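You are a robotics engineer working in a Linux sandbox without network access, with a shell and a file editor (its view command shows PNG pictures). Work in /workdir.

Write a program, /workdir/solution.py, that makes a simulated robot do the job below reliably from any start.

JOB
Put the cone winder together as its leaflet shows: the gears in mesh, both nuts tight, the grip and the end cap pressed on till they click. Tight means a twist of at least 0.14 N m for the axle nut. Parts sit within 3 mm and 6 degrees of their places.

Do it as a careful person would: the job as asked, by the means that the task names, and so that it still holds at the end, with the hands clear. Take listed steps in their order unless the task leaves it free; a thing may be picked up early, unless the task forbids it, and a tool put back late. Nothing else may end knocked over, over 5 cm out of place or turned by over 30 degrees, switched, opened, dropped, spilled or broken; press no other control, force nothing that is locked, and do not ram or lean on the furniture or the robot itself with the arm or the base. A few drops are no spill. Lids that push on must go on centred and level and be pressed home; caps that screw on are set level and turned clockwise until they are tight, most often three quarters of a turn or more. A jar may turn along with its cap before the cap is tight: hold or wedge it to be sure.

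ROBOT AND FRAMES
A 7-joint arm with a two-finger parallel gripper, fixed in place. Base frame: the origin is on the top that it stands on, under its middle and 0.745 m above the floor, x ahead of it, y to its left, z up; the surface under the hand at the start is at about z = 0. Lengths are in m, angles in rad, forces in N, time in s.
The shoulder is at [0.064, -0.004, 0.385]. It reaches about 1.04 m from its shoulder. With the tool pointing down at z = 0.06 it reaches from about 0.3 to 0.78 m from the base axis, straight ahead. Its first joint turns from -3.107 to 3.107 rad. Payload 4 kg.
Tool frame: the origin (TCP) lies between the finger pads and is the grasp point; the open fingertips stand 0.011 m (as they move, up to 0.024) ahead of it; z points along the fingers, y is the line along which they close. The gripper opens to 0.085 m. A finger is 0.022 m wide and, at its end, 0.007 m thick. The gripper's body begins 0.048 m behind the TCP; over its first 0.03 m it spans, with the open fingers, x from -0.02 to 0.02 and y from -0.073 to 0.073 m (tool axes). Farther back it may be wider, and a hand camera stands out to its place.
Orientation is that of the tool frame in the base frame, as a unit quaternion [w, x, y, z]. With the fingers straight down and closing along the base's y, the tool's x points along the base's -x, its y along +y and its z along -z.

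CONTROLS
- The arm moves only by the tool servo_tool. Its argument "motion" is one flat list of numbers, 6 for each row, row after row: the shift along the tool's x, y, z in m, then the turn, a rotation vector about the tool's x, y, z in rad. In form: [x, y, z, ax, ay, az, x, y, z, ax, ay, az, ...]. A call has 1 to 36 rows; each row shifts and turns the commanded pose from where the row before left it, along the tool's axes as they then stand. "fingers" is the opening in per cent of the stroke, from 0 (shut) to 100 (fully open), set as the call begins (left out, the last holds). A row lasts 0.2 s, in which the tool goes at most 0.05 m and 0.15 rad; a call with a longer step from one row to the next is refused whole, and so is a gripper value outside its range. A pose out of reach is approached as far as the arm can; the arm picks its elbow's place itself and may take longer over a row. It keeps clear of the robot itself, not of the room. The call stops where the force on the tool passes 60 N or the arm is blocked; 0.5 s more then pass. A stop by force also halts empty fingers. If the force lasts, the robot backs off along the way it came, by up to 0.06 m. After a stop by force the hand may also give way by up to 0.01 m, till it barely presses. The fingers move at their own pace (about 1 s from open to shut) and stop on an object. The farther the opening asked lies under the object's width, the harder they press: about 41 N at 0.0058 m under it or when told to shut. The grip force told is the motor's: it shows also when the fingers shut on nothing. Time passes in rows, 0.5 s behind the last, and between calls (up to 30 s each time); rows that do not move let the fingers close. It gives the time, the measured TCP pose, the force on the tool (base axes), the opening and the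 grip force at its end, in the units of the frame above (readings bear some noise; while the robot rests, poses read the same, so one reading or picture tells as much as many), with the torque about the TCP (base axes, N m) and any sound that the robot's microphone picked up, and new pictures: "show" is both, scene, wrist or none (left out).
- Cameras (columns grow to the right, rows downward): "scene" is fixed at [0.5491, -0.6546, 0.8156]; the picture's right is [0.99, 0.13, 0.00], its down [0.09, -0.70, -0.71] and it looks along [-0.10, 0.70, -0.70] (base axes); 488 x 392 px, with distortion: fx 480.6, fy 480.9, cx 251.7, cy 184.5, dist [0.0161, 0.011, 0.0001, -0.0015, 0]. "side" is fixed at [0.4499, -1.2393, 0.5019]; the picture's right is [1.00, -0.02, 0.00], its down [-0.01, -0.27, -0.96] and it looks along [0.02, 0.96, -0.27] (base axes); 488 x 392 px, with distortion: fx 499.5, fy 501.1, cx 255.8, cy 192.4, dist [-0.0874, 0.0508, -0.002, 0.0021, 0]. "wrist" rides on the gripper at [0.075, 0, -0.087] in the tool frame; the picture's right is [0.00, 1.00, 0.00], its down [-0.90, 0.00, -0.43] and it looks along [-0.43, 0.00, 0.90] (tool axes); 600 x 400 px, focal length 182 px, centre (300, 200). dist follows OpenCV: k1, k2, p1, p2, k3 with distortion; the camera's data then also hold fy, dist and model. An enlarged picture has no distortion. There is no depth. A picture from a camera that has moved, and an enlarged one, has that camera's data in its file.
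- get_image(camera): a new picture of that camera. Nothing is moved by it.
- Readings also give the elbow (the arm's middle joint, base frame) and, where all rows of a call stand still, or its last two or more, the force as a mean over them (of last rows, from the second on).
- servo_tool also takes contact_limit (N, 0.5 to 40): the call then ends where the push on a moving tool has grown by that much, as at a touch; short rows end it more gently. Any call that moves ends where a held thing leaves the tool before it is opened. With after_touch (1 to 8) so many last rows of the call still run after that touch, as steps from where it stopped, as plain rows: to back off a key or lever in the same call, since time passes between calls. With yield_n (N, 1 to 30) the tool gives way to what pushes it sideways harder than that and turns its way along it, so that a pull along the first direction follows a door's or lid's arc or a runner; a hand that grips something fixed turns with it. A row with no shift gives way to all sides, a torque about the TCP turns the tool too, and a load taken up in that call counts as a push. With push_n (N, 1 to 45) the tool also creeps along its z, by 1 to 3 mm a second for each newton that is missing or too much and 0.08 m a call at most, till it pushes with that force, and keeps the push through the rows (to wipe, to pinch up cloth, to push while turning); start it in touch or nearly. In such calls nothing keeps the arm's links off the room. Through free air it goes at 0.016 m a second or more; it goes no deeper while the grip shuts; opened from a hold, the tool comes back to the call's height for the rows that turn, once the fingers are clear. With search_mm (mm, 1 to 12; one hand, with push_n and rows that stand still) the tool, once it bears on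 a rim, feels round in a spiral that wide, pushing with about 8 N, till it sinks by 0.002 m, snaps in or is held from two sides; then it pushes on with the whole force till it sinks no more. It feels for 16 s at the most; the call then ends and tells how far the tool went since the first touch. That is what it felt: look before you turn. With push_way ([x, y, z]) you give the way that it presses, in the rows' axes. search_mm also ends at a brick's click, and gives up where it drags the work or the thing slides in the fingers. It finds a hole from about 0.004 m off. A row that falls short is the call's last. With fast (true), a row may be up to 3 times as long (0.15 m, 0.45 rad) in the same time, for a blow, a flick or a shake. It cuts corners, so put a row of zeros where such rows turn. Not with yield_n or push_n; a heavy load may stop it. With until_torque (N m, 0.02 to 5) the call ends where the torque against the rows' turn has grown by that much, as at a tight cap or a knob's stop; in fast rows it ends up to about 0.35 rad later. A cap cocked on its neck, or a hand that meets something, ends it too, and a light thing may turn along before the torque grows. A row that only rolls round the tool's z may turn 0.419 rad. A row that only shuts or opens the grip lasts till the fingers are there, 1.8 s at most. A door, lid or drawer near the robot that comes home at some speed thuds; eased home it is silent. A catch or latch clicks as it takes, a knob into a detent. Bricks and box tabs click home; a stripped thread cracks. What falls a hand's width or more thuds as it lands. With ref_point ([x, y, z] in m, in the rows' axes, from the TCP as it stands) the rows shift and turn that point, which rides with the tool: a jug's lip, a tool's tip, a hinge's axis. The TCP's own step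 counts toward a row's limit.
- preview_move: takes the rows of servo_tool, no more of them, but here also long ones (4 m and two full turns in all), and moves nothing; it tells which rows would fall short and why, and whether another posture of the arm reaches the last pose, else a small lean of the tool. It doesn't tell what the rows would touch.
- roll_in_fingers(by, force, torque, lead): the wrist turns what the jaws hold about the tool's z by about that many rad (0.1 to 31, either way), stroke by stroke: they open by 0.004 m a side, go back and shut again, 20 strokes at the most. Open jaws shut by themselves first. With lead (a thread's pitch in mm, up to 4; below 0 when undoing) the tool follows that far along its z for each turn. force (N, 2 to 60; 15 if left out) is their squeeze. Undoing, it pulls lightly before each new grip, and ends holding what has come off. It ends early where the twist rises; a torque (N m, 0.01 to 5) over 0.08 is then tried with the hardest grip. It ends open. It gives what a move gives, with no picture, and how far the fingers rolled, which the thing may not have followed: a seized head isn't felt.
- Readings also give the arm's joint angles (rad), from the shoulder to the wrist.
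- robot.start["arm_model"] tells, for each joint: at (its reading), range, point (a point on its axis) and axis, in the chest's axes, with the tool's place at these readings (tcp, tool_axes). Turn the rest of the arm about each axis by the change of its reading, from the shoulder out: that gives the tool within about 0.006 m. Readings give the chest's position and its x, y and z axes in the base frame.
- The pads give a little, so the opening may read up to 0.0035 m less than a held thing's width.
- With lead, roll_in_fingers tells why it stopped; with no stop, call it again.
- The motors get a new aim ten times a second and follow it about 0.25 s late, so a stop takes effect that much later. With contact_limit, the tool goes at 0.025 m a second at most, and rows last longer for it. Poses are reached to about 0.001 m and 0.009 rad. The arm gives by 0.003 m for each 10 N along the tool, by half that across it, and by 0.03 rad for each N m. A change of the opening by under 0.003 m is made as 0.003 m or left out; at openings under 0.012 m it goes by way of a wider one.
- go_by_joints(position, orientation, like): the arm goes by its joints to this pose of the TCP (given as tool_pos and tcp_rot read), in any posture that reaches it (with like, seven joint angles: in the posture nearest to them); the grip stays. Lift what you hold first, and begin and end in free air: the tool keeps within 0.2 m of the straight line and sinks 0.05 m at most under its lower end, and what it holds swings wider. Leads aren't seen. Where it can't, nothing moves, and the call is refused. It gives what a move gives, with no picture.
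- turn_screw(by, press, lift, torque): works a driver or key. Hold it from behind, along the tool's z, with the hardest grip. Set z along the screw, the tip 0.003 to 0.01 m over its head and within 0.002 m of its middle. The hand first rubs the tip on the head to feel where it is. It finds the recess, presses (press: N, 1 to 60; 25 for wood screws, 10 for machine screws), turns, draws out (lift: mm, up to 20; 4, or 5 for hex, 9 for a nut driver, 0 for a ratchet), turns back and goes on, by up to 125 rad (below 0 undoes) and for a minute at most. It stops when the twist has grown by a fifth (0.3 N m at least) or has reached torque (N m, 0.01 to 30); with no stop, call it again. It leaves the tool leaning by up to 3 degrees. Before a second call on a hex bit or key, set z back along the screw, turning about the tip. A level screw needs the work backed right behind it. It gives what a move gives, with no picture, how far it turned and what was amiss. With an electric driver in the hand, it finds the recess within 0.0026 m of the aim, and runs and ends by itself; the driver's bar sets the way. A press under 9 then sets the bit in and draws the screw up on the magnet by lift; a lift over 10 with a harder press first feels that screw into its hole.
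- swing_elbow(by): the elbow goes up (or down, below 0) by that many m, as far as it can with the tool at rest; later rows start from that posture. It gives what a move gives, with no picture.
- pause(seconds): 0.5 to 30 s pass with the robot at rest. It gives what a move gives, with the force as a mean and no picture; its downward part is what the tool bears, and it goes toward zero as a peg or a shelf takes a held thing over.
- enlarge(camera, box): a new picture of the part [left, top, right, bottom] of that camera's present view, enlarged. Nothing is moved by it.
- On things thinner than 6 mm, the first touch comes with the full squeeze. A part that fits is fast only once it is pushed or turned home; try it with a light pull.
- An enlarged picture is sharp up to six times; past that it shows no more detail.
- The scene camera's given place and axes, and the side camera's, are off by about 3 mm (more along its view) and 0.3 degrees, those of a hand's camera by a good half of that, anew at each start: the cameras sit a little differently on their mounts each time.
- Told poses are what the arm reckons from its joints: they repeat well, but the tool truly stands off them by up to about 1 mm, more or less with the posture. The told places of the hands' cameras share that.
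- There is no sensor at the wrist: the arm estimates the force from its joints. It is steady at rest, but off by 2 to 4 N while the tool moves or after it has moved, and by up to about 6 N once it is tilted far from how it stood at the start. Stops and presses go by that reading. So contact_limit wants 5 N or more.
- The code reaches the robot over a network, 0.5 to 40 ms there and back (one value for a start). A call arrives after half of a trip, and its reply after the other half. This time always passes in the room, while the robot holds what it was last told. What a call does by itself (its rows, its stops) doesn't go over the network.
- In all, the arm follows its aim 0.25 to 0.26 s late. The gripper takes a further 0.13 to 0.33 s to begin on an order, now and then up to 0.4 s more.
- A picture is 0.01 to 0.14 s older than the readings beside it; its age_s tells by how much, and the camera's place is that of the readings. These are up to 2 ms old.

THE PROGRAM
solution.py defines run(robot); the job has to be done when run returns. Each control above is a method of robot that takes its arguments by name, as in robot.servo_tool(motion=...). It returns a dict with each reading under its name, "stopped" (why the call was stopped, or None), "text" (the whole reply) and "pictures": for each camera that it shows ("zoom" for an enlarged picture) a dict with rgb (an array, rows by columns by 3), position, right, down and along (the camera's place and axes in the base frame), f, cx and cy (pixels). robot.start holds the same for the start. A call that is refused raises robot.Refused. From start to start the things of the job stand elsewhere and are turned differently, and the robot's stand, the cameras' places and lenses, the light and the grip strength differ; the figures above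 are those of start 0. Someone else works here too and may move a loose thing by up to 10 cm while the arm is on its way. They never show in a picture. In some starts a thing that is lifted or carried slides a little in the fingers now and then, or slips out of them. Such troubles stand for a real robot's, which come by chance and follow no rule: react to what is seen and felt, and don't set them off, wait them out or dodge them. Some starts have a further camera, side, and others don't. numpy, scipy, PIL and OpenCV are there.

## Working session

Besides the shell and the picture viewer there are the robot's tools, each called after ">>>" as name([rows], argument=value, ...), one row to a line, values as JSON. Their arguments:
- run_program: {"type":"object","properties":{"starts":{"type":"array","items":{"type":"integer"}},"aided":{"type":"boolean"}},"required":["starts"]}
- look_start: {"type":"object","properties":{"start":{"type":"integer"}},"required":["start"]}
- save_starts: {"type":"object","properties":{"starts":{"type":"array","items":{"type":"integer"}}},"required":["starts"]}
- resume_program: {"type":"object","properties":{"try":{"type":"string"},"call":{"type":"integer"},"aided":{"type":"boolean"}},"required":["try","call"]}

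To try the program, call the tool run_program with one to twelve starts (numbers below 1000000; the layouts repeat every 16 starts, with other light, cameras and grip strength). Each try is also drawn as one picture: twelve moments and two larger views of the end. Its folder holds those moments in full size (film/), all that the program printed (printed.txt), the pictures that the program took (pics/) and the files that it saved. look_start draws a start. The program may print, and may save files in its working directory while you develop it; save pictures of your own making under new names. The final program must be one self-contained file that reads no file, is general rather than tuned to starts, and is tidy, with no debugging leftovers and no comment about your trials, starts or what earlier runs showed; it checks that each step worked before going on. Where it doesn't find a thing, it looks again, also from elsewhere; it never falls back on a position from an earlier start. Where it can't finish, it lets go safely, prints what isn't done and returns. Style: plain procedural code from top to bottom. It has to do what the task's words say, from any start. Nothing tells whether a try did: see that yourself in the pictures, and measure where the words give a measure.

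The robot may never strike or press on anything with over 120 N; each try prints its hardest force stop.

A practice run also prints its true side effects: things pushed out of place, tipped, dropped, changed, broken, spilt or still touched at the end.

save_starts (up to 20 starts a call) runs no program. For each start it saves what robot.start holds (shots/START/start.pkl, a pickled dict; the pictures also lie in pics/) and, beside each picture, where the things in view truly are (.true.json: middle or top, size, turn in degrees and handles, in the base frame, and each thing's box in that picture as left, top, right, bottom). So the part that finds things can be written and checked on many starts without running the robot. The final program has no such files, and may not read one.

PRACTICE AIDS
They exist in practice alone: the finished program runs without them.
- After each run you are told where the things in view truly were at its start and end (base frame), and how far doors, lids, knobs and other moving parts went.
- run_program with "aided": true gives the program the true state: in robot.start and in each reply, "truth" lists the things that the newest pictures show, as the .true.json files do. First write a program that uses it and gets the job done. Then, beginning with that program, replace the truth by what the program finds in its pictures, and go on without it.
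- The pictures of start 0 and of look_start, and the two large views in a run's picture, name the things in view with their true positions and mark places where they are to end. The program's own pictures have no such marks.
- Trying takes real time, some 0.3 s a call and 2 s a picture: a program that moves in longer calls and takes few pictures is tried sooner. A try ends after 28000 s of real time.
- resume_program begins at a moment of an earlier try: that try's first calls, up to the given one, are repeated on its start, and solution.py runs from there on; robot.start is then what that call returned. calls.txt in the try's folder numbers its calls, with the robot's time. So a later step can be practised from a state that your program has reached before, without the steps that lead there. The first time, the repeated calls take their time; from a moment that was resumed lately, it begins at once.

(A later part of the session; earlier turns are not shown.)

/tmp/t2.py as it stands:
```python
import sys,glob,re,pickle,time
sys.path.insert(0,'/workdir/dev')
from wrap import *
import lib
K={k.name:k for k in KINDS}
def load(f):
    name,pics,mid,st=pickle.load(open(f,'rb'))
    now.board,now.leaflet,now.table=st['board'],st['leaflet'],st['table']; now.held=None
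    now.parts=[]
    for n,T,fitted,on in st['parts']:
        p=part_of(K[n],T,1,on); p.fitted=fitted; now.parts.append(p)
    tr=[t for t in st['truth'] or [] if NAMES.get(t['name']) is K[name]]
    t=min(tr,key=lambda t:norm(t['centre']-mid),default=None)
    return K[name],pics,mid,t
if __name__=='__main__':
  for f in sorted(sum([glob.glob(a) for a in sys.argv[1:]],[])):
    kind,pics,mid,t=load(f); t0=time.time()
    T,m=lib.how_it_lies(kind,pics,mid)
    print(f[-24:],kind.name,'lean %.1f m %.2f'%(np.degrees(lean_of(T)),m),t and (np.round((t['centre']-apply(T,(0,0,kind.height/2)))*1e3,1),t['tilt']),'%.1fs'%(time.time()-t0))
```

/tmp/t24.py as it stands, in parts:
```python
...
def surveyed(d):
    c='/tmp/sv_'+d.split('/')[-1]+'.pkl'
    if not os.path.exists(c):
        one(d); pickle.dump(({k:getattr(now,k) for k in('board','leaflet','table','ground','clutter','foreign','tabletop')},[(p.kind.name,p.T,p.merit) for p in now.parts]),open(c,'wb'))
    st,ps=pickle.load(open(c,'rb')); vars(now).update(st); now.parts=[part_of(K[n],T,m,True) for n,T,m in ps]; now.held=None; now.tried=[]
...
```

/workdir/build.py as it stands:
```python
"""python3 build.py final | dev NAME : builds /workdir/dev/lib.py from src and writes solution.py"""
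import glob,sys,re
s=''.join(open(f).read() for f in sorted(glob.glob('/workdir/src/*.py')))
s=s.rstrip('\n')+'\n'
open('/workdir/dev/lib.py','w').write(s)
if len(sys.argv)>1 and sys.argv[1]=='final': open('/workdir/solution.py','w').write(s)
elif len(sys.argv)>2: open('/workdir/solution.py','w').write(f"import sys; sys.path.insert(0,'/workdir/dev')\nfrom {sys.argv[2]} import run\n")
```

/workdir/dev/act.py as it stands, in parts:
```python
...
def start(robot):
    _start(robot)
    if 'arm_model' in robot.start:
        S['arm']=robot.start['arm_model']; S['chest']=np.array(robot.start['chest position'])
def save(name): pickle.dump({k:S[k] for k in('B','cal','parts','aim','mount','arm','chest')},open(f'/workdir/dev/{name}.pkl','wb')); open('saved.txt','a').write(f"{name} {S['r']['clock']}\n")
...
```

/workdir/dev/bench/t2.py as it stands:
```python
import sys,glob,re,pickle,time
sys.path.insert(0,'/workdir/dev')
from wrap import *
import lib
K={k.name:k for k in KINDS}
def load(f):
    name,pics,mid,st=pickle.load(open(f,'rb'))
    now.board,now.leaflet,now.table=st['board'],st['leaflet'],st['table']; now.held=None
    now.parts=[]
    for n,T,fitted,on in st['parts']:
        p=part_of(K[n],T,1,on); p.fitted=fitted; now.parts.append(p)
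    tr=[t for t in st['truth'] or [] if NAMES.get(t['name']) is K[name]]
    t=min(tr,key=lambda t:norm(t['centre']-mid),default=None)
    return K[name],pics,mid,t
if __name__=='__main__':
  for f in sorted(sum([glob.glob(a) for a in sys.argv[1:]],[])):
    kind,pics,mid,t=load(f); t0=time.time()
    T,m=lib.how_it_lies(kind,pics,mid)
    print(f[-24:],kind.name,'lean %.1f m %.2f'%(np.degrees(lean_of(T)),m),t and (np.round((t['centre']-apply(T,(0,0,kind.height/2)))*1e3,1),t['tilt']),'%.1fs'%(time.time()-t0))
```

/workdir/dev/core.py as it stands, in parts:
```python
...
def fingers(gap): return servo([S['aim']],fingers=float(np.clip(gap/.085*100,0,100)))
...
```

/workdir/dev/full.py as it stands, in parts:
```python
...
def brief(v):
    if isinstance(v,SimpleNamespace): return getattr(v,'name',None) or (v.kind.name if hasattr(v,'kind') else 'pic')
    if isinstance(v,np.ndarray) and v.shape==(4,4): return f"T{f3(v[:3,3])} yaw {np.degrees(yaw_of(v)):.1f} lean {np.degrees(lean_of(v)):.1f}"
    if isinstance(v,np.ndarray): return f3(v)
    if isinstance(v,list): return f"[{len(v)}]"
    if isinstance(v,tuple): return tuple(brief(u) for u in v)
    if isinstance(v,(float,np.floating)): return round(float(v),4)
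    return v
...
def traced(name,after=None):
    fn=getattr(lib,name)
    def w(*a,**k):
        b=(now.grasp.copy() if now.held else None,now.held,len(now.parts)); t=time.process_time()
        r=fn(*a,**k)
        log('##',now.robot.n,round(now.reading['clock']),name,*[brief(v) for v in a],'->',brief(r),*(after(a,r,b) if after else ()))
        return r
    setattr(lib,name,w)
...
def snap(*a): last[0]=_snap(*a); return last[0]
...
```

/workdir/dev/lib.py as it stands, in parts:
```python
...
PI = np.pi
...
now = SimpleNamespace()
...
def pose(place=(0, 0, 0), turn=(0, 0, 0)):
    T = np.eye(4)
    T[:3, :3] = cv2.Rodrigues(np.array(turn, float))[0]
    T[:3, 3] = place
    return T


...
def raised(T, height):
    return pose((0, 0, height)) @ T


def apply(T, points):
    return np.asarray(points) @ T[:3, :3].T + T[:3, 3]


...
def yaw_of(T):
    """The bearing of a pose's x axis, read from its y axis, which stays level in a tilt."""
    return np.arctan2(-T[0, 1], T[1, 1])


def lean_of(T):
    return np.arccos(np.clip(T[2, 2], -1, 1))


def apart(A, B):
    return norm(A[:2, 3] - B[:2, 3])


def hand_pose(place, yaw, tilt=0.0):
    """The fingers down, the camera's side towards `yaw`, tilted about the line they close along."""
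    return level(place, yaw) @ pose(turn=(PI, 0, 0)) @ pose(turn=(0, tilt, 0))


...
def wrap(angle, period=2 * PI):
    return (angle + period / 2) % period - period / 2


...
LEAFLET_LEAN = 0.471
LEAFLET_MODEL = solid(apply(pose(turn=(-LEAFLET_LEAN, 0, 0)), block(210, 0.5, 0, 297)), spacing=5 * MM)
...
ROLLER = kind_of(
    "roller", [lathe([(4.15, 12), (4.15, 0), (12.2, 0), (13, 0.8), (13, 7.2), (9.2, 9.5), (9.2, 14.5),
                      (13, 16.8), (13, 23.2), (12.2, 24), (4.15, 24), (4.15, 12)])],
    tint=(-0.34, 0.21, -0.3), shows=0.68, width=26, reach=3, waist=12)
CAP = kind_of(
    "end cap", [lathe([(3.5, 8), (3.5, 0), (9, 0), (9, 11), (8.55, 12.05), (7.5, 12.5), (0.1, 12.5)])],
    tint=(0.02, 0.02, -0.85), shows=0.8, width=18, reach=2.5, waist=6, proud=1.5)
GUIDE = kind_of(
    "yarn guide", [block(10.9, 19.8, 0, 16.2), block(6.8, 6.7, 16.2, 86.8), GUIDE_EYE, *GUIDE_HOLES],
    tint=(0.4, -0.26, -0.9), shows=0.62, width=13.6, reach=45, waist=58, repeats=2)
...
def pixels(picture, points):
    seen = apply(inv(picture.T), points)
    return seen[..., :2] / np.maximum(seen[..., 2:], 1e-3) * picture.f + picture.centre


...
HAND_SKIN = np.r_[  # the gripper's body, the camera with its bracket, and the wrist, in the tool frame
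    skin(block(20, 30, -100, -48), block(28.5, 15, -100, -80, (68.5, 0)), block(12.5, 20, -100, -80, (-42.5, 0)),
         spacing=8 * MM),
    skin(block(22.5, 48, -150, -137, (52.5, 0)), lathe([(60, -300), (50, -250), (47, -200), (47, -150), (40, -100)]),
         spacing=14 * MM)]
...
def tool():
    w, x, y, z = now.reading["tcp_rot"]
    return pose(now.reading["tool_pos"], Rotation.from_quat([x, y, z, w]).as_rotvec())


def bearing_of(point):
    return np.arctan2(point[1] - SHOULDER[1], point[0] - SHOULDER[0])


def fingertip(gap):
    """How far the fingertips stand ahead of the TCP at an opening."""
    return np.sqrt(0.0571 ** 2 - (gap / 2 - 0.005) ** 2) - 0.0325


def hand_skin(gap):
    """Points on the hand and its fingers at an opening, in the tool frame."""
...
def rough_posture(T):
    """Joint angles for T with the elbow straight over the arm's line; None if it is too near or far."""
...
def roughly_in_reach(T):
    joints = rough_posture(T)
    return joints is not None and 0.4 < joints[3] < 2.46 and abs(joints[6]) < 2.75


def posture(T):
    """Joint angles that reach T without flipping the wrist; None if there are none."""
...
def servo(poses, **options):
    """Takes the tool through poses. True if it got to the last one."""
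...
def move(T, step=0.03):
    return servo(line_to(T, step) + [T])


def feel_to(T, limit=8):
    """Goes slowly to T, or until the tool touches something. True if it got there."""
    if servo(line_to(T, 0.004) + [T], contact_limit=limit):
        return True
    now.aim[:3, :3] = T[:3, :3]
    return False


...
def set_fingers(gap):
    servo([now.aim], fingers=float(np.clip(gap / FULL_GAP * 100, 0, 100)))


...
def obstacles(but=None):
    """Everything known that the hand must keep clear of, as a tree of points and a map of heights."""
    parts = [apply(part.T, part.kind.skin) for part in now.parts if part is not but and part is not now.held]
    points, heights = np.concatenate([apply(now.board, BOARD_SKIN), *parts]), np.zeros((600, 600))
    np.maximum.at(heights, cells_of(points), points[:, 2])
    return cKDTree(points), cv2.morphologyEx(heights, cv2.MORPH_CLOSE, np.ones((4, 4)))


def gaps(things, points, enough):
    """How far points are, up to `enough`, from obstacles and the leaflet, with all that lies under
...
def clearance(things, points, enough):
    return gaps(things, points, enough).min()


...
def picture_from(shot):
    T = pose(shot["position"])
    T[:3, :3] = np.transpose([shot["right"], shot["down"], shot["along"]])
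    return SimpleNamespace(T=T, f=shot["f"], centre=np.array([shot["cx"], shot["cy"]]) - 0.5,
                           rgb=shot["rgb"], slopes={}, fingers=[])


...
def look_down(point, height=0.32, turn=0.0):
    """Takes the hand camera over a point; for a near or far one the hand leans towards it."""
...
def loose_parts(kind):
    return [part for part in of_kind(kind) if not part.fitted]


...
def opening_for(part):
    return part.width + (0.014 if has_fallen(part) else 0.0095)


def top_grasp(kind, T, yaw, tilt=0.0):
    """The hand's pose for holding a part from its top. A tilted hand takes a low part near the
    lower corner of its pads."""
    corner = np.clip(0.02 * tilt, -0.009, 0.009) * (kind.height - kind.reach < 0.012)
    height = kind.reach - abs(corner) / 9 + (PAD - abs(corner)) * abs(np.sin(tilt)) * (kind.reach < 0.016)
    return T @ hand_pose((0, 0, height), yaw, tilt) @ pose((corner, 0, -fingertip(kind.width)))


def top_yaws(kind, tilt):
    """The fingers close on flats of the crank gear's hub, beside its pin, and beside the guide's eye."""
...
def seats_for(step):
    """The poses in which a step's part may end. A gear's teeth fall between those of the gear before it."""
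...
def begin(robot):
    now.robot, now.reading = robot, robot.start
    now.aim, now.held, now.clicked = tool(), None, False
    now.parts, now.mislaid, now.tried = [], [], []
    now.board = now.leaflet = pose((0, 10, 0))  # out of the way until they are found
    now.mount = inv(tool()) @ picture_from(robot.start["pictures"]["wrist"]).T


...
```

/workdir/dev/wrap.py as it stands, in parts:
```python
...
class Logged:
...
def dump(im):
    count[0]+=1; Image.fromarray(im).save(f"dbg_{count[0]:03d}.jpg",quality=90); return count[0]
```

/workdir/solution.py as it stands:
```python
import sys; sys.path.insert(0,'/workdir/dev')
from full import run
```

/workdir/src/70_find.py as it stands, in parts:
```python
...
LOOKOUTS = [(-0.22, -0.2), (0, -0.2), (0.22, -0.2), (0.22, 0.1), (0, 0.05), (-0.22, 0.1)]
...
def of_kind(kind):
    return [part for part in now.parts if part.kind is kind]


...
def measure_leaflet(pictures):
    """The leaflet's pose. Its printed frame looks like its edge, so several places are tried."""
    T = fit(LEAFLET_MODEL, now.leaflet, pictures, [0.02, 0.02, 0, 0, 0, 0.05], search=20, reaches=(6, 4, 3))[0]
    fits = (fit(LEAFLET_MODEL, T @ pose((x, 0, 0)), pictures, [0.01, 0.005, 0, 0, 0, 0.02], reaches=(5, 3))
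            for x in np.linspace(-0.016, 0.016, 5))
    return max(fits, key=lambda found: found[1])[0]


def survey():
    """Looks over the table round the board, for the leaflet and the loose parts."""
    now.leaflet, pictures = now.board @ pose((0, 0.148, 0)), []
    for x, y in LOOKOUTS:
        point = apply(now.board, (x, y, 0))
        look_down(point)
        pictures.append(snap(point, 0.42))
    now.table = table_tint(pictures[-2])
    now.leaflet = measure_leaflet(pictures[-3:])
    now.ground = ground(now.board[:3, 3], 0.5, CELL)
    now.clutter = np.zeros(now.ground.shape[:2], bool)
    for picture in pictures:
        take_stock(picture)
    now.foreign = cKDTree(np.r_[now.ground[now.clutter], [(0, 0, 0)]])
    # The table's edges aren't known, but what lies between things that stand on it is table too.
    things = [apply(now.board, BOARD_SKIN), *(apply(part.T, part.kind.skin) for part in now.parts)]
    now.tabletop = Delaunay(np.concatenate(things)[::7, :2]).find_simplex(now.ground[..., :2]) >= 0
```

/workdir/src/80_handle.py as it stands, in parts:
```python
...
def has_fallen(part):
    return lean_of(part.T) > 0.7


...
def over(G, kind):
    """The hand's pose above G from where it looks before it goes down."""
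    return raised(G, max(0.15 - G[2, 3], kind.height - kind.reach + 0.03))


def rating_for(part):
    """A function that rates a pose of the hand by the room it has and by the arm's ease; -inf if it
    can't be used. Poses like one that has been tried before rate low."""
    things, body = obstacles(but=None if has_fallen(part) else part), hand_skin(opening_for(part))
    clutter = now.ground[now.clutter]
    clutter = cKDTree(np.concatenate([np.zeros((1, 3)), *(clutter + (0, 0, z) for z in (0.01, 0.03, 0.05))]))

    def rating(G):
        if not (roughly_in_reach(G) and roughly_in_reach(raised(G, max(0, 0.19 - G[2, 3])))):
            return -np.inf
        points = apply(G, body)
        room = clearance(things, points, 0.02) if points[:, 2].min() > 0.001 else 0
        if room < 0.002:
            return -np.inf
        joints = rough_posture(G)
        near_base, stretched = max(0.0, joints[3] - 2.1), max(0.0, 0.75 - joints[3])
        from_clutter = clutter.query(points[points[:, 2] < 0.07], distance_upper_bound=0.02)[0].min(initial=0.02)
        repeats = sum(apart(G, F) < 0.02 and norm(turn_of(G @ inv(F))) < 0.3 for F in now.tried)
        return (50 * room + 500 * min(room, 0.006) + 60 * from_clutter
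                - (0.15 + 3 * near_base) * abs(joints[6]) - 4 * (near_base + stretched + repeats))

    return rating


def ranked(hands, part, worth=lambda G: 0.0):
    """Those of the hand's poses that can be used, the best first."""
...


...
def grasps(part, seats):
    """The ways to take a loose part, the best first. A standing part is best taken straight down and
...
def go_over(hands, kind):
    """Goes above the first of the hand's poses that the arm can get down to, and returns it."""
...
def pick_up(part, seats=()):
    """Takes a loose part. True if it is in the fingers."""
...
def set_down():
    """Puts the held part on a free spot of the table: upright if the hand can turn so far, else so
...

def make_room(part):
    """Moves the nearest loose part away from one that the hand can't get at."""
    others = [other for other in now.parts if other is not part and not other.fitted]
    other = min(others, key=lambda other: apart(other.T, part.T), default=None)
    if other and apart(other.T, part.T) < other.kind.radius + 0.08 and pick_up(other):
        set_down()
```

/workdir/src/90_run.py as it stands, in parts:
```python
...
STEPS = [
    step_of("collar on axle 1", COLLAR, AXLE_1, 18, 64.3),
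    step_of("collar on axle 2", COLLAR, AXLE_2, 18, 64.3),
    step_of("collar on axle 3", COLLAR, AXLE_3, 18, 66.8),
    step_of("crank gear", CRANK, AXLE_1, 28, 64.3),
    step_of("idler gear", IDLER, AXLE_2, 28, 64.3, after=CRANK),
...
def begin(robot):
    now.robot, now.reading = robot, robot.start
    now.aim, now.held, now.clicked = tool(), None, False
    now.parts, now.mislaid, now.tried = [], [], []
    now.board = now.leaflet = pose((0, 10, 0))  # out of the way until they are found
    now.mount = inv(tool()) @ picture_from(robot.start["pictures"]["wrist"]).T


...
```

```bash
cd /workdir; cat > /tmp/t25.py <<'E'
import sys; sys.path.insert(0,'/tmp')
from t24 import *
d='/workdir/runs/'+sys.argv[1]; surveyed(d); kind=K[sys.argv[2]]
for step in STEPS:
    if step.kind is kind: break
    p=max(loose_parts(step.kind),key=lambda p:p.merit); p.T=seats_for(step)[0]; p.fitted=True
for q in now.parts:
    if not q.fitted: print(q.kind.name,'leaflet frame',np.round(apply(inv(now.leaflet),q.T[:3,3])*1e3),'yaw',round(np.degrees(yaw_of(inv(now.leaflet)@q.T))),'dist',round(norm((q.T[:3,3]-SHOULDER)[:2]),3),'bearing',round(np.degrees(bearing_of(q.T[:3,3])-yaw_of(now.leaflet))))
p=max(loose_parts(kind),key=lambda p:p.merit)
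if len(sys.argv)>3: now.parts=[q for q in now.parts if q.fitted or q is p]
things=obstacles(but=p); body=hand_skin(opening_for(p))
for tilt in TILTS:
    res=[]
    for yaw in top_yaws(kind,tilt):
        G=top_grasp(kind,p.T,yaw,tilt); P=apply(G,body); g=gaps(things,P,.02)
        res.append((round(float(g.min())*1e3,1),int((g<.002).sum()),round(np.degrees(wrap(yaw+yaw_of(p.T)-bearing_of(p.T[:3,3])))),bool(roughly_in_reach(G)),bool(roughly_in_reach(raised(G,max(0,.19-G[2,3])))),np.round(body[np.argmin(g)]*1e3).tolist(),round(float(P[:,2].min())*1e3,1)))
    res=[r for r in res if r[3]]; res.sort(key=lambda r:(-r[0],r[1])); print(tilt,res[:2])
E
python3 /tmp/t25.py 032_start164 'yarn guide'; python3 /tmp/t25.py 032_start173 'end cap';  python3 /tmp/t25.py 032_start168 'end cap' alone
```

```text
cone leaflet frame [203. -83.   0.] yaw 45 dist 0.688 bearing 30
yarn guide leaflet frame [258. 100.   0.] yaw 84 dist 0.838 bearing 39
0 []
-0.25 []
0.25 []
-0.4 []
0.4 []
-0.55 []
0.55 []
-0.7 [(0.0, 50, -135, True, True, [-15.0, 47.0, -25.0], 38.2), (0.0, 576, 135, True, True, [-42.0, -13.0, -100.0], 38.2)]
0.7 [(0.0, 50, 45, True, True, [-15.0, -45.0, -21.0], 38.2), (0.0, 503, -45, True, True, [-55.0, -20.0, -93.0], 38.2)]
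0.85 [(0.0, 46, 45, True, True, [-15.0, -45.0, -21.0], 37.0), (0.0, 657, -45, True, True, [-55.0, -20.0, -93.0], 37.0)]
1.0 [(0.0, 43, 45, True, True, [-15.0, -45.0, -21.0], 35.9), (0.0, 786, -45, True, True, [-55.0, -20.0, -93.0], 35.9)]
cone leaflet frame [ 164. -388.   -0.] yaw 0 dist 0.495 bearing 10
yarn guide leaflet frame [ -36. -302.    0.] yaw -30 dist 0.334 bearing 30
end cap leaflet frame [246.  43.   0.] yaw 0 dist 0.767 bearing 42
0 []
-0.25 [(0.0, 45, -132, True, False, [-15.0, 39.0, -18.0], 2.5), (0.0, 54, -138, True, True, [-15.0, 39.0, -18.0], 2.5)]
0.25 [(0.0, 45, 48, True, False, [-15.0, -39.0, -18.0], 2.5), (0.0, 54, 42, True, True, [-14.0, -35.0, -16.0], 2.5)]
-0.4 [(0.0, 17, -120, True, True, [-15.0, 39.0, -18.0], 2.1), (0.0, 24, -126, True, True, [-15.0, 39.0, -18.0], 2.1)]
0.4 [(0.0, 17, 60, True, True, [0.0, -39.0, -18.0], 2.1), (0.0, 24, 54, True, True, [-7.0, -39.0, -18.0], 2.1)]
-0.55 [(0.0, 10, -120, True, True, [-15.0, 39.0, -18.0], 2.0), (0.0, 17, -126, True, True, [-15.0, 39.0, -18.0], 2.0)]
0.55 [(0.0, 10, 60, True, True, [7.0, -39.0, -18.0], 2.0), (0.0, 17, 54, True, True, [0.0, -39.0, -18.0], 2.0)]
-0.7 [(4.0, 0, -114, True, True, [-15.0, 39.0, -18.0], 1.9), (0.3, 1, -120, True, True, [-15.0, 39.0, -18.0], 1.9)]
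0.7 [(4.0, 0, 66, True, True, [15.0, -39.0, -18.0], 1.9), (0.3, 1, 60, True, True, [15.0, -39.0, -18.0], 1.9)]
0.85 [(5.7, 0, 60, True, True, [15.0, -39.0, -18.0], 1.9), (2.2, 0, 54, True, True, [15.0, -39.0, -18.0], 1.9)]
1.0 [(9.0, 0, 60, True, True, [11.0, -27.0, 17.0], 1.8), (5.9, 0, 54, True, True, [14.0, -35.0, -16.0], 1.8)]
cone leaflet frame [ 126. -422.   -0.] yaw 89 dist 0.558 bearing -2
yarn guide leaflet frame [228. -59.   0.] yaw 162 dist 0.746 bearing 28
end cap leaflet frame [241.   4.   0.] yaw 89 dist 0.789 bearing 31
0 []
-0.25 [(0.0, 28, -158, True, False, [-15.0, 47.0, -21.0], 2.5)]
0.25 [(0.0, 28, 22, True, False, [0.0, -43.0, -19.0], 2.5), (0.0, 41, -20, True, False, [-15.0, -49.0, -26.0], 2.5)]
-0.4 [(3.5, 0, -134, True, True, [11.0, 27.0, 17.0], 2.1), (3.0, 0, -140, True, True, [11.0, 27.0, 13.0], 2.1)]
0.4 [(3.5, 0, 46, True, True, [-11.0, -27.0, 17.0], 2.1), (3.0, 0, 40, True, True, [-11.0, -27.0, 13.0], 2.1)]
-0.55 [(4.2, 0, -128, True, True, [11.0, 27.0, 17.0], 2.0), (3.9, 0, -122, True, True, [-12.0, 27.0, 8.0], 2.0)]
0.55 [(4.2, 0, 52, True, True, [-11.0, -27.0, 17.0], 2.0), (3.9, 0, 58, True, True, [12.0, -27.0, 8.0], 2.0)]
-0.7 [(4.1, 0, -122, True, True, [-11.0, 27.0, 13.0], 1.9), (4.0, 0, -128, True, True, [6.0, 27.0, 17.0], 1.9)]
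0.7 [(4.1, 0, 58, True, True, [11.0, -27.0, 13.0], 1.9), (4.0, 0, 52, True, True, [-6.0, -27.0, 17.0], 1.9)]
0.85 [(4.2, 0, 58, True, True, [11.0, -27.0, 17.0], 1.9), (4.1, 0, 52, True, True, [-6.0, -27.0, 17.0], 1.9)]
1.0 [(5.0, 0, 58, True, True, [11.0, -27.0, 17.0], 1.8), (4.3, 0, 52, True, True, [-11.0, -27.0, 17.0], 1.8)]
```

```bash
cd /workdir; for r in 027_start4 028_start116 029_start132 031_start148; do echo $r; grep -E '^## .*(find|go_over|pick_up|set_down).*yarn' runs/$r/log.txt | cut -c1-170 | head -8; done; for r in 028_start125 029_start141 031_start157; do echo $r; grep -E '^## .*(find|go_over|pick_up|set_down).*end cap' runs/$r/log.txt | cut -c1-170| head -8; done; cat /tmp/t23.txt; ls /tmp/cands.pkl
```

```text
027_start4
## 426 942 find yarn guide [534.4, -80.4, 0.0] -> yarn guide
## 431 949 go_over [0] yarn guide -> None
## 431 949 pick_up yarn guide [2] -> False
## 431 949 find yarn guide [756.5, -70.9, 0.0] -> yarn guide
## 436 957 go_over [0] yarn guide -> None
## 436 957 pick_up yarn guide [2] -> False
## 436 957 find yarn guide [756.5, -71.0, 0.0] -> yarn guide
## 441 966 go_over [0] yarn guide -> None
028_start116
029_start132
031_start148
028_start125
## 347 844 find end cap [385.2, 319.6, 0.0] -> end cap
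## 357 860 go_over [26] end cap -> T[630.4, 509.2, 28.9] yaw -144.0 lean 165.7
## 359 863 pick_up end cap [60] -> False
## 359 863 find end cap [620.9, 517.4, 0.0] -> end cap
## 369 876 go_over [24] end cap -> T[630.7, 509.4, 28.9] yaw -144.0 lean 165.7
## 371 879 pick_up end cap [60] -> False
## 371 879 find end cap [624.6, 512.7, 0.0] -> end cap
## 381 891 go_over [24] end cap -> T[630.7, 509.5, 28.9] yaw -144.0 lean 165.7
029_start141
031_start157
166ls: cannot access '/tmp/cands.pkl': No such file or directory
```

>>> look_start(start=164)

```text
clock: 0.0
tool_pos: [0.5231, 0.1815, 0.3209]
tcp_rot: [0.0, 0.0, 1.0, 0.0]
wrist_force: [0.0, 0.0, 0.0]
moment: [0.0, 0.0, 0.0]
finger_gap: 0.0851
gripper_force: 0.0
joint angles: [-0.068, 0.635, -0.763, 1.431, 0.445, 1.251, 2.407]
elbow: [0.305, -0.024, 0.726]
chest position: [-0.0, -0.0, 0.3849]
chest axes: [[1.0, 0.0004, 0.0], [-0.0004, 1.0, 0.0], [0.0, 0.0, 1.0]]
pictures: runs/033_start164/pics/000_scene.png, runs/033_start164/pics/000_wrist.png, runs/033_start164/pics/000_side.png
```

View /workdir/runs/033_start164/pics/000_scene.png

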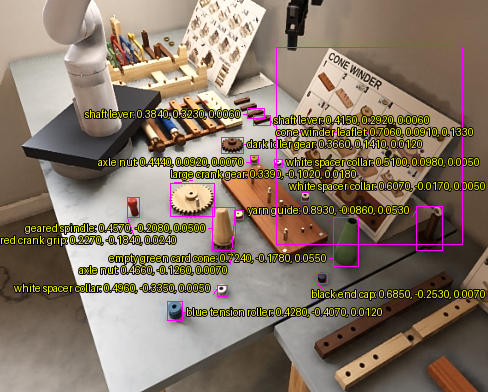

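```bash
cd /workdir; for r in 028_start116 029_start132 031_start148 032_start164; do echo $r; grep -E '^## .*yarn' runs/$r/log.txt | cut -c1-170 | head -5; tail -2 runs/$r/printed.txt | cut -c1-200; done; for r in 029_start141 031_start157 032_start173; do echo $r; grep -E '^## .*end cap' runs/$r/log.txt | cut -c1-170| head -5;  tail -2 runs/$r/printed.txt | cut -c1-200; done; ls runs/033_start164/pics; python3 -c "
import json
for t in json.load(open('runs/033_start164/pics/000_scene.true.json')): print(t)" 2>&1 | cut -c1-200 | head -30
```

```text
028_start116
Not done: the grip does not sit right.
calls 344 sim 885.0 real 740
029_start132
## 44 69 survey -> None cran cone spin idle yarn grip roll nut nut coll coll coll end 
Stopped: the grip could not be fitted. Not done: grip, spindle, roller, end cap, yarn guide, cone.
calls 1200 sim 2376.2 real 1630
031_start148
colla 323; colla 83; Stopped: the collar could not be fitted. Not done: collar on axle 3, crank gear, idler gear, nut on axle 1, nut on axle 2, grip, spindle, roller, end cap, yarn guide, cone.
calls 1343 sim 2198.3 real 1256
032_start164
## 655 1345 how_it_lies yarn guide [2] [533.2, -35.7, 38.6] -> ('T[533.6, -33.1, 44.3] yaw 36.5 lean 66.1', 0.4454) low 25.7 TRUE-d [325.2, -18.1, -12.9] yaw 39.0 tilt 0 
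## 655 1345 inspect yarn guide [533.2, -38.7, 20.0] -> None no
## 663 1380 how_it_lies yarn guide [2] [583.5, -82.4, 18.0] -> ('T[526.0, -16.6, 50.5] yaw -142.7 lean 103.3', 0.4927) low 17.9 TRUE-d [327.9, -35.1, 14.8] yaw 39.0 tilt 
## 663 1380 inspect yarn guide [570.4, -73.2, 20.0] -> None no
## 671 1415 inspect yarn guide [492.3, -81.5, 20.0] -> None no
colla 58; colla 56; colla 56; nut 59; nut 59; grip 160; Stopped: the yarn guide was not found. Not done: yarn guide, cone.
calls 859 sim 1941.5 real 1319
029_start141
Stopped: the grip was not found. Not done: grip, spindle, roller, end cap, yarn guide, cone.
calls 841 sim 1703.6 real 1245
031_start157
colla 175; Stopped: the collar was not found. Not done: collar on axle 3, crank gear, idler gear, nut on axle 1, nut on axle 2, grip, spindle, roller, end cap, yarn guide, cone.
calls 696 sim 1550.2 real 794
032_start173
colla 55; crank 55; nut 99; nut 70; grip 77; Stopped: the spindle could not be fitted. Not done: spindle, roller, end cap, yarn guide, cone.
calls 1069 sim 2048.1 real 1298
000_scene.json
000_scene.png
000_side.json
000_side.png
000_wrist.json
000_wrist.png
Traceback (most recent call last):
  File "<string>", line 3, in <module>
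    for t in json.load(open('runs/033_start164/pics/000_scene.true.json')): print(t)
                       ~~~~^^^^^^^^^^^^^^^^^^^^^^^^^^^^^^^^^^^^^^^^^^^^^^
FileNotFoundError: [Errno 2] No such file or directory: 'runs/033_start164/pics/000_scene.true.json'
```

```bash
cd /workdir; cat > /tmp/t26.py <<'E'
import sys; sys.path.insert(0,'/tmp')
from t24 import *
d='/workdir/runs/'+sys.argv[1]; surveyed(d); kind=GUIDE
p=max(loose_parts(kind),key=lambda p:p.merit); now.parts=[p]
print(p.T[:3,3], apply(inv(now.leaflet),p.T[:3,3]))
things=obstacles(but=p); body=hand_skin(opening_for(p)); R=[]
for h in (.03,.045,.06,.072):
  for tilt in (.55,.7,.85,1,1.15,1.3,1.45):
    for base in (0,90,180,270):
      for off in (-18,-12,-6,0,6,12,18):
        G=p.T@hand_pose((0,0,h),np.radians(base+off),tilt)@pose((0,0,-fingertip(kind.width)+.005))
        q=rough_posture(G)
        if q is None: continue
        P=apply(G,body); x,y,z=apply(inv(now.leaflet),P).T
        ol=np.maximum(z*np.sin(LEAFLET_LEAN)-y*np.cos(LEAFLET_LEAN),z-.267)
        R.append((round(np.maximum(np.abs(x)-.21,ol).min()*1e3,1),h,tilt,base,off,round(q[3],2),round(q[5],2),round(P[:,2].min()*1e3),posture(G) is not None))
for r in sorted(R,reverse=True)[:14]: print(*r)
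E
python3 /tmp/t26.py 032_start164; python3 /tmp/t26.py 031_start148 | head -4; ls /tmp/cands.pkl; python3 -c "
import json,glob
f=glob.glob('shots/4/pics/*scene.true.json') or glob.glob('shots/4/*scene.true.json'); print(f)
d=json.load(open(f[0])); 
for t in (d if isinstance(d,list) else d['things']): 
    if 'guide' in t['name'] or 'leaflet' in t['name']: print(t)"
```

```text
[ 8.93569326e-01 -8.43058325e-02  1.38777878e-17] [2.57594788e-01 1.00190812e-01 1.38777878e-17]
-3.2 0.072 1.3 0 6 0.4 0.19 46 False
-3.2 0.072 1.15 0 6 0.5 0.4 60 True
-3.2 0.072 1 0 6 0.52 0.57 60 True
-4.2 0.072 0.85 0 6 0.47 0.75 61 True
-4.6 0.06 1.15 0 6 0.46 0.41 48 True
-5.3 0.06 1.3 0 6 0.34 0.21 34 False
-5.4 0.072 0.7 0 6 0.31 0.96 61 True
-5.4 0.06 1 0 6 0.49 0.57 48 True
-5.4 0.06 0.85 0 6 0.44 0.74 49 True
-7.0 0.045 1.15 0 6 0.41 0.42 33 True
-7.4 0.045 1.3 0 6 0.25 0.25 19 False
-7.5 0.06 0.7 0 6 0.29 0.95 49 True
-7.5 0.045 1 0 6 0.45 0.58 33 True
-7.7 0.072 1 0 0 0.75 0.31 60 True
[ 8.92425075e-01 -8.77170864e-02  1.38777878e-17] [2.57693131e-01 1.00933379e-01 1.38777878e-17]
-3.5 0.072 1.15 0 6 0.52 0.38 60 True
-3.5 0.072 1 0 6 0.54 0.55 60 True
-3.8 0.072 1.3 0 6 0.43 0.16 46 False
['shots/4/pics/000_scene.true.json']
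{'name': 'yarn guide', 'centre': [0.893, -0.086, 0.053], 'size': [0.022, 0.04, 0.106], 'yaw': 39.0, 'tilt': 0, 'foot_top_z': [0.0, 0.106], 'box': [412, 228, 441, 270]}ls: cannot access '/tmp/cands.pkl': No such file or directory
```

```bash
cd /workdir; cat > dev/handshape.py <<'E'
from wrap import *
import lib
def run(robot):
    lib.begin(Logged(robot))
    move(hand_pose((0.45,0.0,0.25),PI/2*0+0.0)); 
    ims=[]
    for yaw,gap in ((PI/2,.023),(PI/2,.06),(0,.023)):
        move(hand_pose((0.48,-0.15,0.36),yaw*-1)); set_fingers(gap); servo([now.aim]*3)
        sh=robot.start['pictures']['side']; p=picture_from(sh); u=pixels(p,apply(tool(),(0,0,-.04)))
        r=now.robot.enlarge(camera='side',box=[float(u[0]-50),float(u[1]-40),float(u[0]+50),float(u[1]+40)])
        p=picture_from(r['pictures']['zoom'])
        pickle.dump((p,tool(),now.reading['finger_gap']),open(f'hand_{len(ims)}.pkl','wb')); ims.append(0)
E
python3 build.py dev handshape; ls /tmp/cands.pkl
```

```text
ls: cannot access '/tmp/cands.pkl': No such file or directory
```

>>> run_program(starts=[0], aided=true)

```text
start 0: the program ran to its end; ended at 22 s after 13 calls; force stops 0; side effects: none; picture: runs/034_start0/film.png
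truly, at the start (base frame, m): white spacer collar middle [0.38, -0.091, 0.005], turned -36.0 degrees; white spacer collar middle [0.572, 0.012, 0.005], turned -102.0 degrees; white spacer collar middle [0.574, -0.189, 0.005], turned 50.0 degrees; large crank gear middle [0.302, 0.223, 0.018], turned 44.0 degrees; dark idler gear middle [0.387, 0.317, 0.012], turned 64.0 degrees; geared spindle middle [0.406, -0.177, 0.05], turned 29.0 degrees; empty green card cone middle [0.777, -0.055, 0.055], turned -144.0 degrees; yarn guide middle [0.678, -0.093, 0.053], turned 123.0 degrees; blue tension roller middle [0.6, -0.139, 0.012], turned -106.0 degrees; axle nut middle [0.486, -0.202, 0.007], turned -87.0 degrees; axle nut middle [0.31, -0.067, 0.007], turned -91.0 degrees; red crank grip middle [0.174, -0.056, 0.024], turned -151.0 degrees; black end cap middle [0.508, 0.064, 0.007], turned -5.0 degrees; shaft lever middle [0.344, 0.363, 0.006], turned -45.0 degrees; shaft lever middle [0.313, 0.394, 0.006], turned -45.0 degrees; shaft lever middle [0.282, 0.425, 0.006], turned -45.0 degrees
truly, at the end (base frame, m): white spacer collar middle [0.38, -0.091, 0.005], turned -36.0 degrees; white spacer collar middle [0.572, 0.012, 0.005], turned -102.0 degrees; white spacer collar middle [0.574, -0.189, 0.005], turned 50.0 degrees; large crank gear middle [0.302, 0.223, 0.018], turned 44.0 degrees; dark idler gear middle [0.387, 0.317, 0.012], turned 64.0 degrees; geared spindle middle [0.406, -0.177, 0.05], turned 29.0 degrees; empty green card cone middle [0.777, -0.055, 0.055], turned -144.0 degrees; yarn guide middle [0.678, -0.093, 0.053], turned 123.0 degrees; blue tension roller middle [0.6, -0.139, 0.012], turned -106.0 degrees; axle nut middle [0.486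, -0.202, 0.007], turned -87.0 degrees; axle nut middle [0.31, -0.067, 0.007], turned -91.0 degrees; red crank grip middle [0.174, -0.056, 0.024], turned -151.0 degrees; black end cap middle [0.508, 0.064, 0.007], turned -5.0 degrees; cone winder leaflet middle [0.635, 0.162, 0.133], turned -45.0 degrees; dark swift arm middle [0.746, -0.23, 0.01], turned 45.0 degrees
```

```bash
cd /workdir; cat > /tmp/t27.py <<'E'
import sys; sys.path.insert(0,'/tmp')
from t2 import *
ims=[]
for i in range(3):
    p,T,gap=pickle.load(open(f'/workdir/runs/034_start0/hand_{i}.pkl','rb')); im=p.rgb.copy(); print(gap,im.shape)
    im=cv2.resize(im,None,fx=1.3,fy=1.3,interpolation=cv2.INTER_CUBIC)
    for u in pixels(p,apply(T,hand_skin(gap)[len(HAND_SKIN):])): cv2.circle(im,tuple(int(v) for v in (u+.5)*1.3),1,(255,0,255),-1)
    ims.append(im)
Image.fromarray(np.hstack(ims)).save('/tmp/m.png')
E
python3 /tmp/t27.py
```

```text
0.0229 (392, 488, 3)
0.0607 (392, 488, 3)
0.0229 (392, 488, 3)
```

View /tmp/m.png

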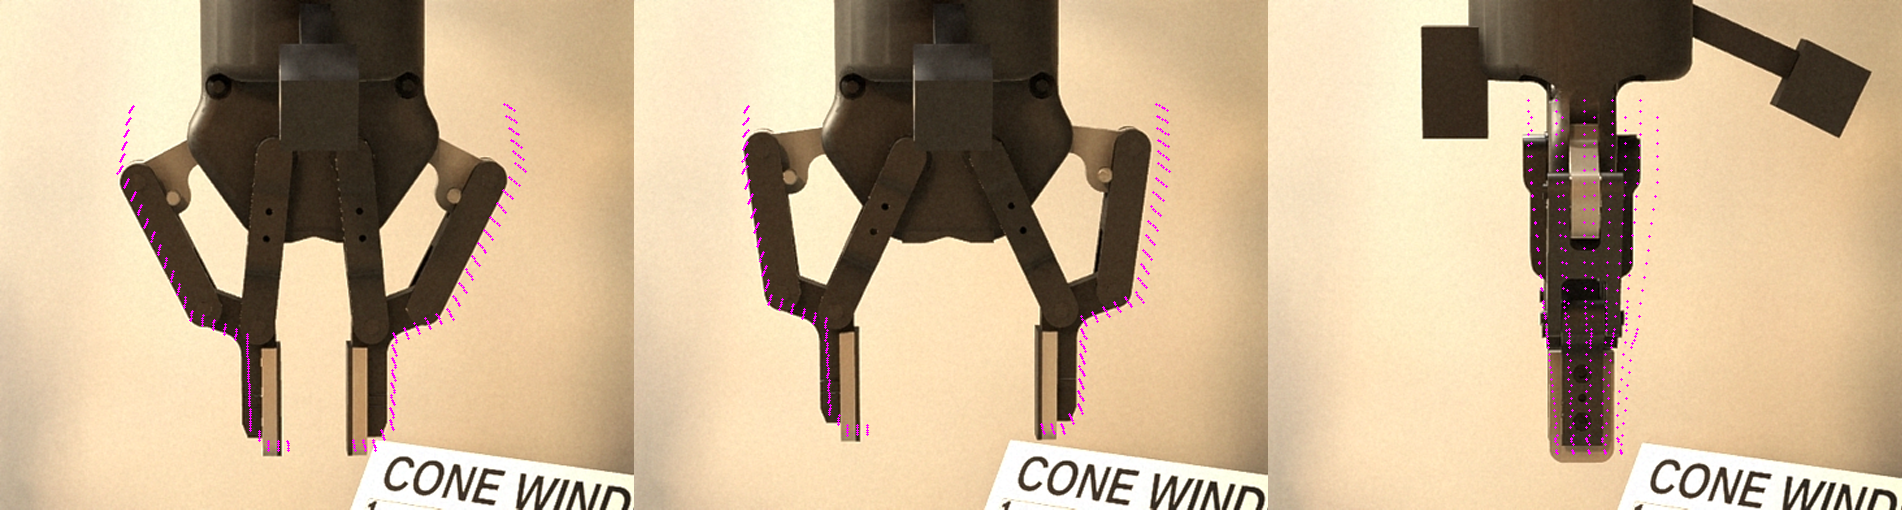

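```bash
cd /workdir; python3 - <<'E'
p='src/80_handle.py'; s=open(p).read()
i=s.index('def make_room(part):')
s=s[:i]+'''def slide_leaflet(side):
    """Slides the leaflet a little along its foot, by pushing on one end with the shut fingers."""
    shift = now.leaflet[:3, 0] * -side * 0.026
    if now.slid or obstacles()[0].query(apply(now.leaflet, LEAFLET_MODEL.points) + shift)[0].min() < 0.003:
        return
    set_fingers(0)
    tips = [(side * 0.23, 0.012 + z * np.tan(LEAFLET_LEAN), z) for z in (0.02, 0.04, 0.06)]
    hands = [now.leaflet @ hand_pose(tip, PI / 2 + yaw, tilt) @ pose((0, 0, -fingertip(0)))
             for tip in tips for yaw in (-0.2, 0, 0.2) for tilt in (0.4, 0.55, 0.7, 0.85)]
    rating = rating_for(None)
    G = go_over(ranked(hands, None, lambda G: max(-10, rating(pose(shift - 0.03 * now.leaflet[:3, 1]) @ G))), GUIDE)
    if G is not None and feel_to(G):
        now.slid = True
        feel_to(pose(1.25 * shift) @ G, 15)
        move(pose(0.6 * shift) @ G, 0.01)
        move(over(now.aim, GUIDE))
        now.leaflet = pose(shift) @ now.leaflet
        now.leaflet = measure_leaflet(look_over(LOOKOUTS[-3:]))
    elif G is not None:
        move(over(G, GUIDE))


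def make_room(part):
    """Moves the loose part that most keeps the hand from another, or else the leaflet, if it is near."""
    def ways_without(other):
        known, now.parts = now.parts, [thing for thing in now.parts if thing is not other]
        count, now.parts = len(grasps(part, ())), known
        return count

    near = [other for other in now.parts if other is not part and not other.fitted and apart(other.T, part.T) < 0.22]
    other = max([None, *near], key=ways_without)
    x, y, _ = apply(inv(now.leaflet), part.T[:3, 3])
    if other and pick_up(other):
        set_down()
    elif 0.19 < abs(x) < 0.3 and y > -0.03:
        slide_leaflet(np.sign(x))
'''
s=s.replace('''    """A function that rates a pose of the hand by the room it has and by the arm's ease; -inf if it
    can't be used. Poses like one that has been tried before rate low."""
    things, body = obstacles(but=None if has_fallen(part) else part), hand_skin(opening_for(part))
''','''    """A function that rates a pose of the hand, opened for a part or else shut, by the room it has and by
    the arm's ease; -inf if it can't be used. Poses like one that has been tried before rate low."""
    things = obstacles(but=part if part and not has_fallen(part) else None)
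    body = hand_skin(opening_for(part) if part else 0)
''')
open(p,'w').write(s)
p='src/70_find.py'; s=open(p).read()
s=s.replace('''def survey():
    """Looks over the table round the board, for the leaflet and the loose parts."""
    now.leaflet, pictures = now.board @ pose((0, 0.148, 0)), []
    for x, y in LOOKOUTS:
        point = apply(now.board, (x, y, 0))
        look_down(point)
        pictures.append(snap(point, 0.42))
''','''def look_over(lookouts):
    pictures = []
    for x, y in lookouts:
        point = apply(now.board, (x, y, 0))
        look_down(point)
        pictures.append(snap(point, 0.42))
    return pictures


def survey():
    """Looks over the table round the board, for the leaflet and the loose parts."""
    now.leaflet = now.board @ pose((0, 0.148, 0))
    pictures = look_over(LOOKOUTS)
''')
open(p,'w').write(s)
p='src/90_run.py'; s=open(p).read()
s=s.replace("now.aim, now.held, now.clicked = tool(), None, False","now.aim, now.held, now.clicked, now.slid = tool(), None, False, False")
open(p,'w').write(s)
E
cat > dev/late.py <<'E'
from full import *
import full
traced('slide_leaflet',lambda a,r,b:(brief(now.leaflet),))
lib.STEPS[:]=[s for s in STEPS if s.kind in (ROLLER,CAP,GUIDE)]
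E
python3 build.py dev late; cat >> /tmp/t24.py <<'E'
E
cat > /tmp/t28.py <<'E'
import sys; sys.path.insert(0,'/tmp')
from t24 import *
surveyed('/workdir/runs/032_start164'); p=of_kind(GUIDE)[0]; now.slid=False
lib.set_fingers=lambda g:0
def go(h,k):
    for G in h[:4]: print(np.round(inv(now.leaflet)@G,3)[:3,3],PI-lean_of(G),yaw_of(inv(now.leaflet)@G),lib.rating_for(None)(G))
lib.go_over=go; lib.slide_leaflet(1)
now.leaflet=now.leaflet@pose((-.025,0,0)); r=lib.rating_for(p)
for G in grasps(p,()): print(round(PI-lean_of(G),2),r(G),clearance(obstacles(p),apply(G,hand_skin(opening_for(p))),.02),np.round(rough_posture(G),2))
E
python3 /tmp/t28.py; ls /tmp/cands.pkl
```

```text
[0.23  0.03  0.081] 0.5499999999999998 -1.5707963267948966 3.2426004432774853
[0.227 0.03  0.081] 0.5499999999999998 -1.7707963267948967 2.666169346428238
[0.228 0.033 0.082] 0.3999999999999999 -1.7707963267948967 2.690895470547439
[0.23  0.033 0.082] 0.3999999999999999 -1.5707963267948966 2.618008936149344
1.0 3.1254682908838682 0.006815107259103483 [-0.4   1.5   0.    0.72  0.    0.3   1.09]
0.85 2.491097605334818 0.005179938614992576 [-0.36  1.46  0.    0.67  0.    0.49  1.05]
0.7 0.6184971108526585 0.002750407317589099 [-0.32  1.45  0.    0.55  0.    0.71  1.01]
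0.7 0.4491174247119223 0.002750407317589099 [-0.32  1.45  0.    0.55  0.    0.71 -2.14]ls: cannot access '/tmp/cands.pkl': No such file or directory
```

```bash
cd /workdir; sed -i 's/-side \* 0.026/-side * 0.03/; s/pose(1.25 \* shift) @ G, 15/pose(1.33 * shift) @ G, 15/' src/80_handle.py; python3 build.py dev late
```

```text
(no output)
```

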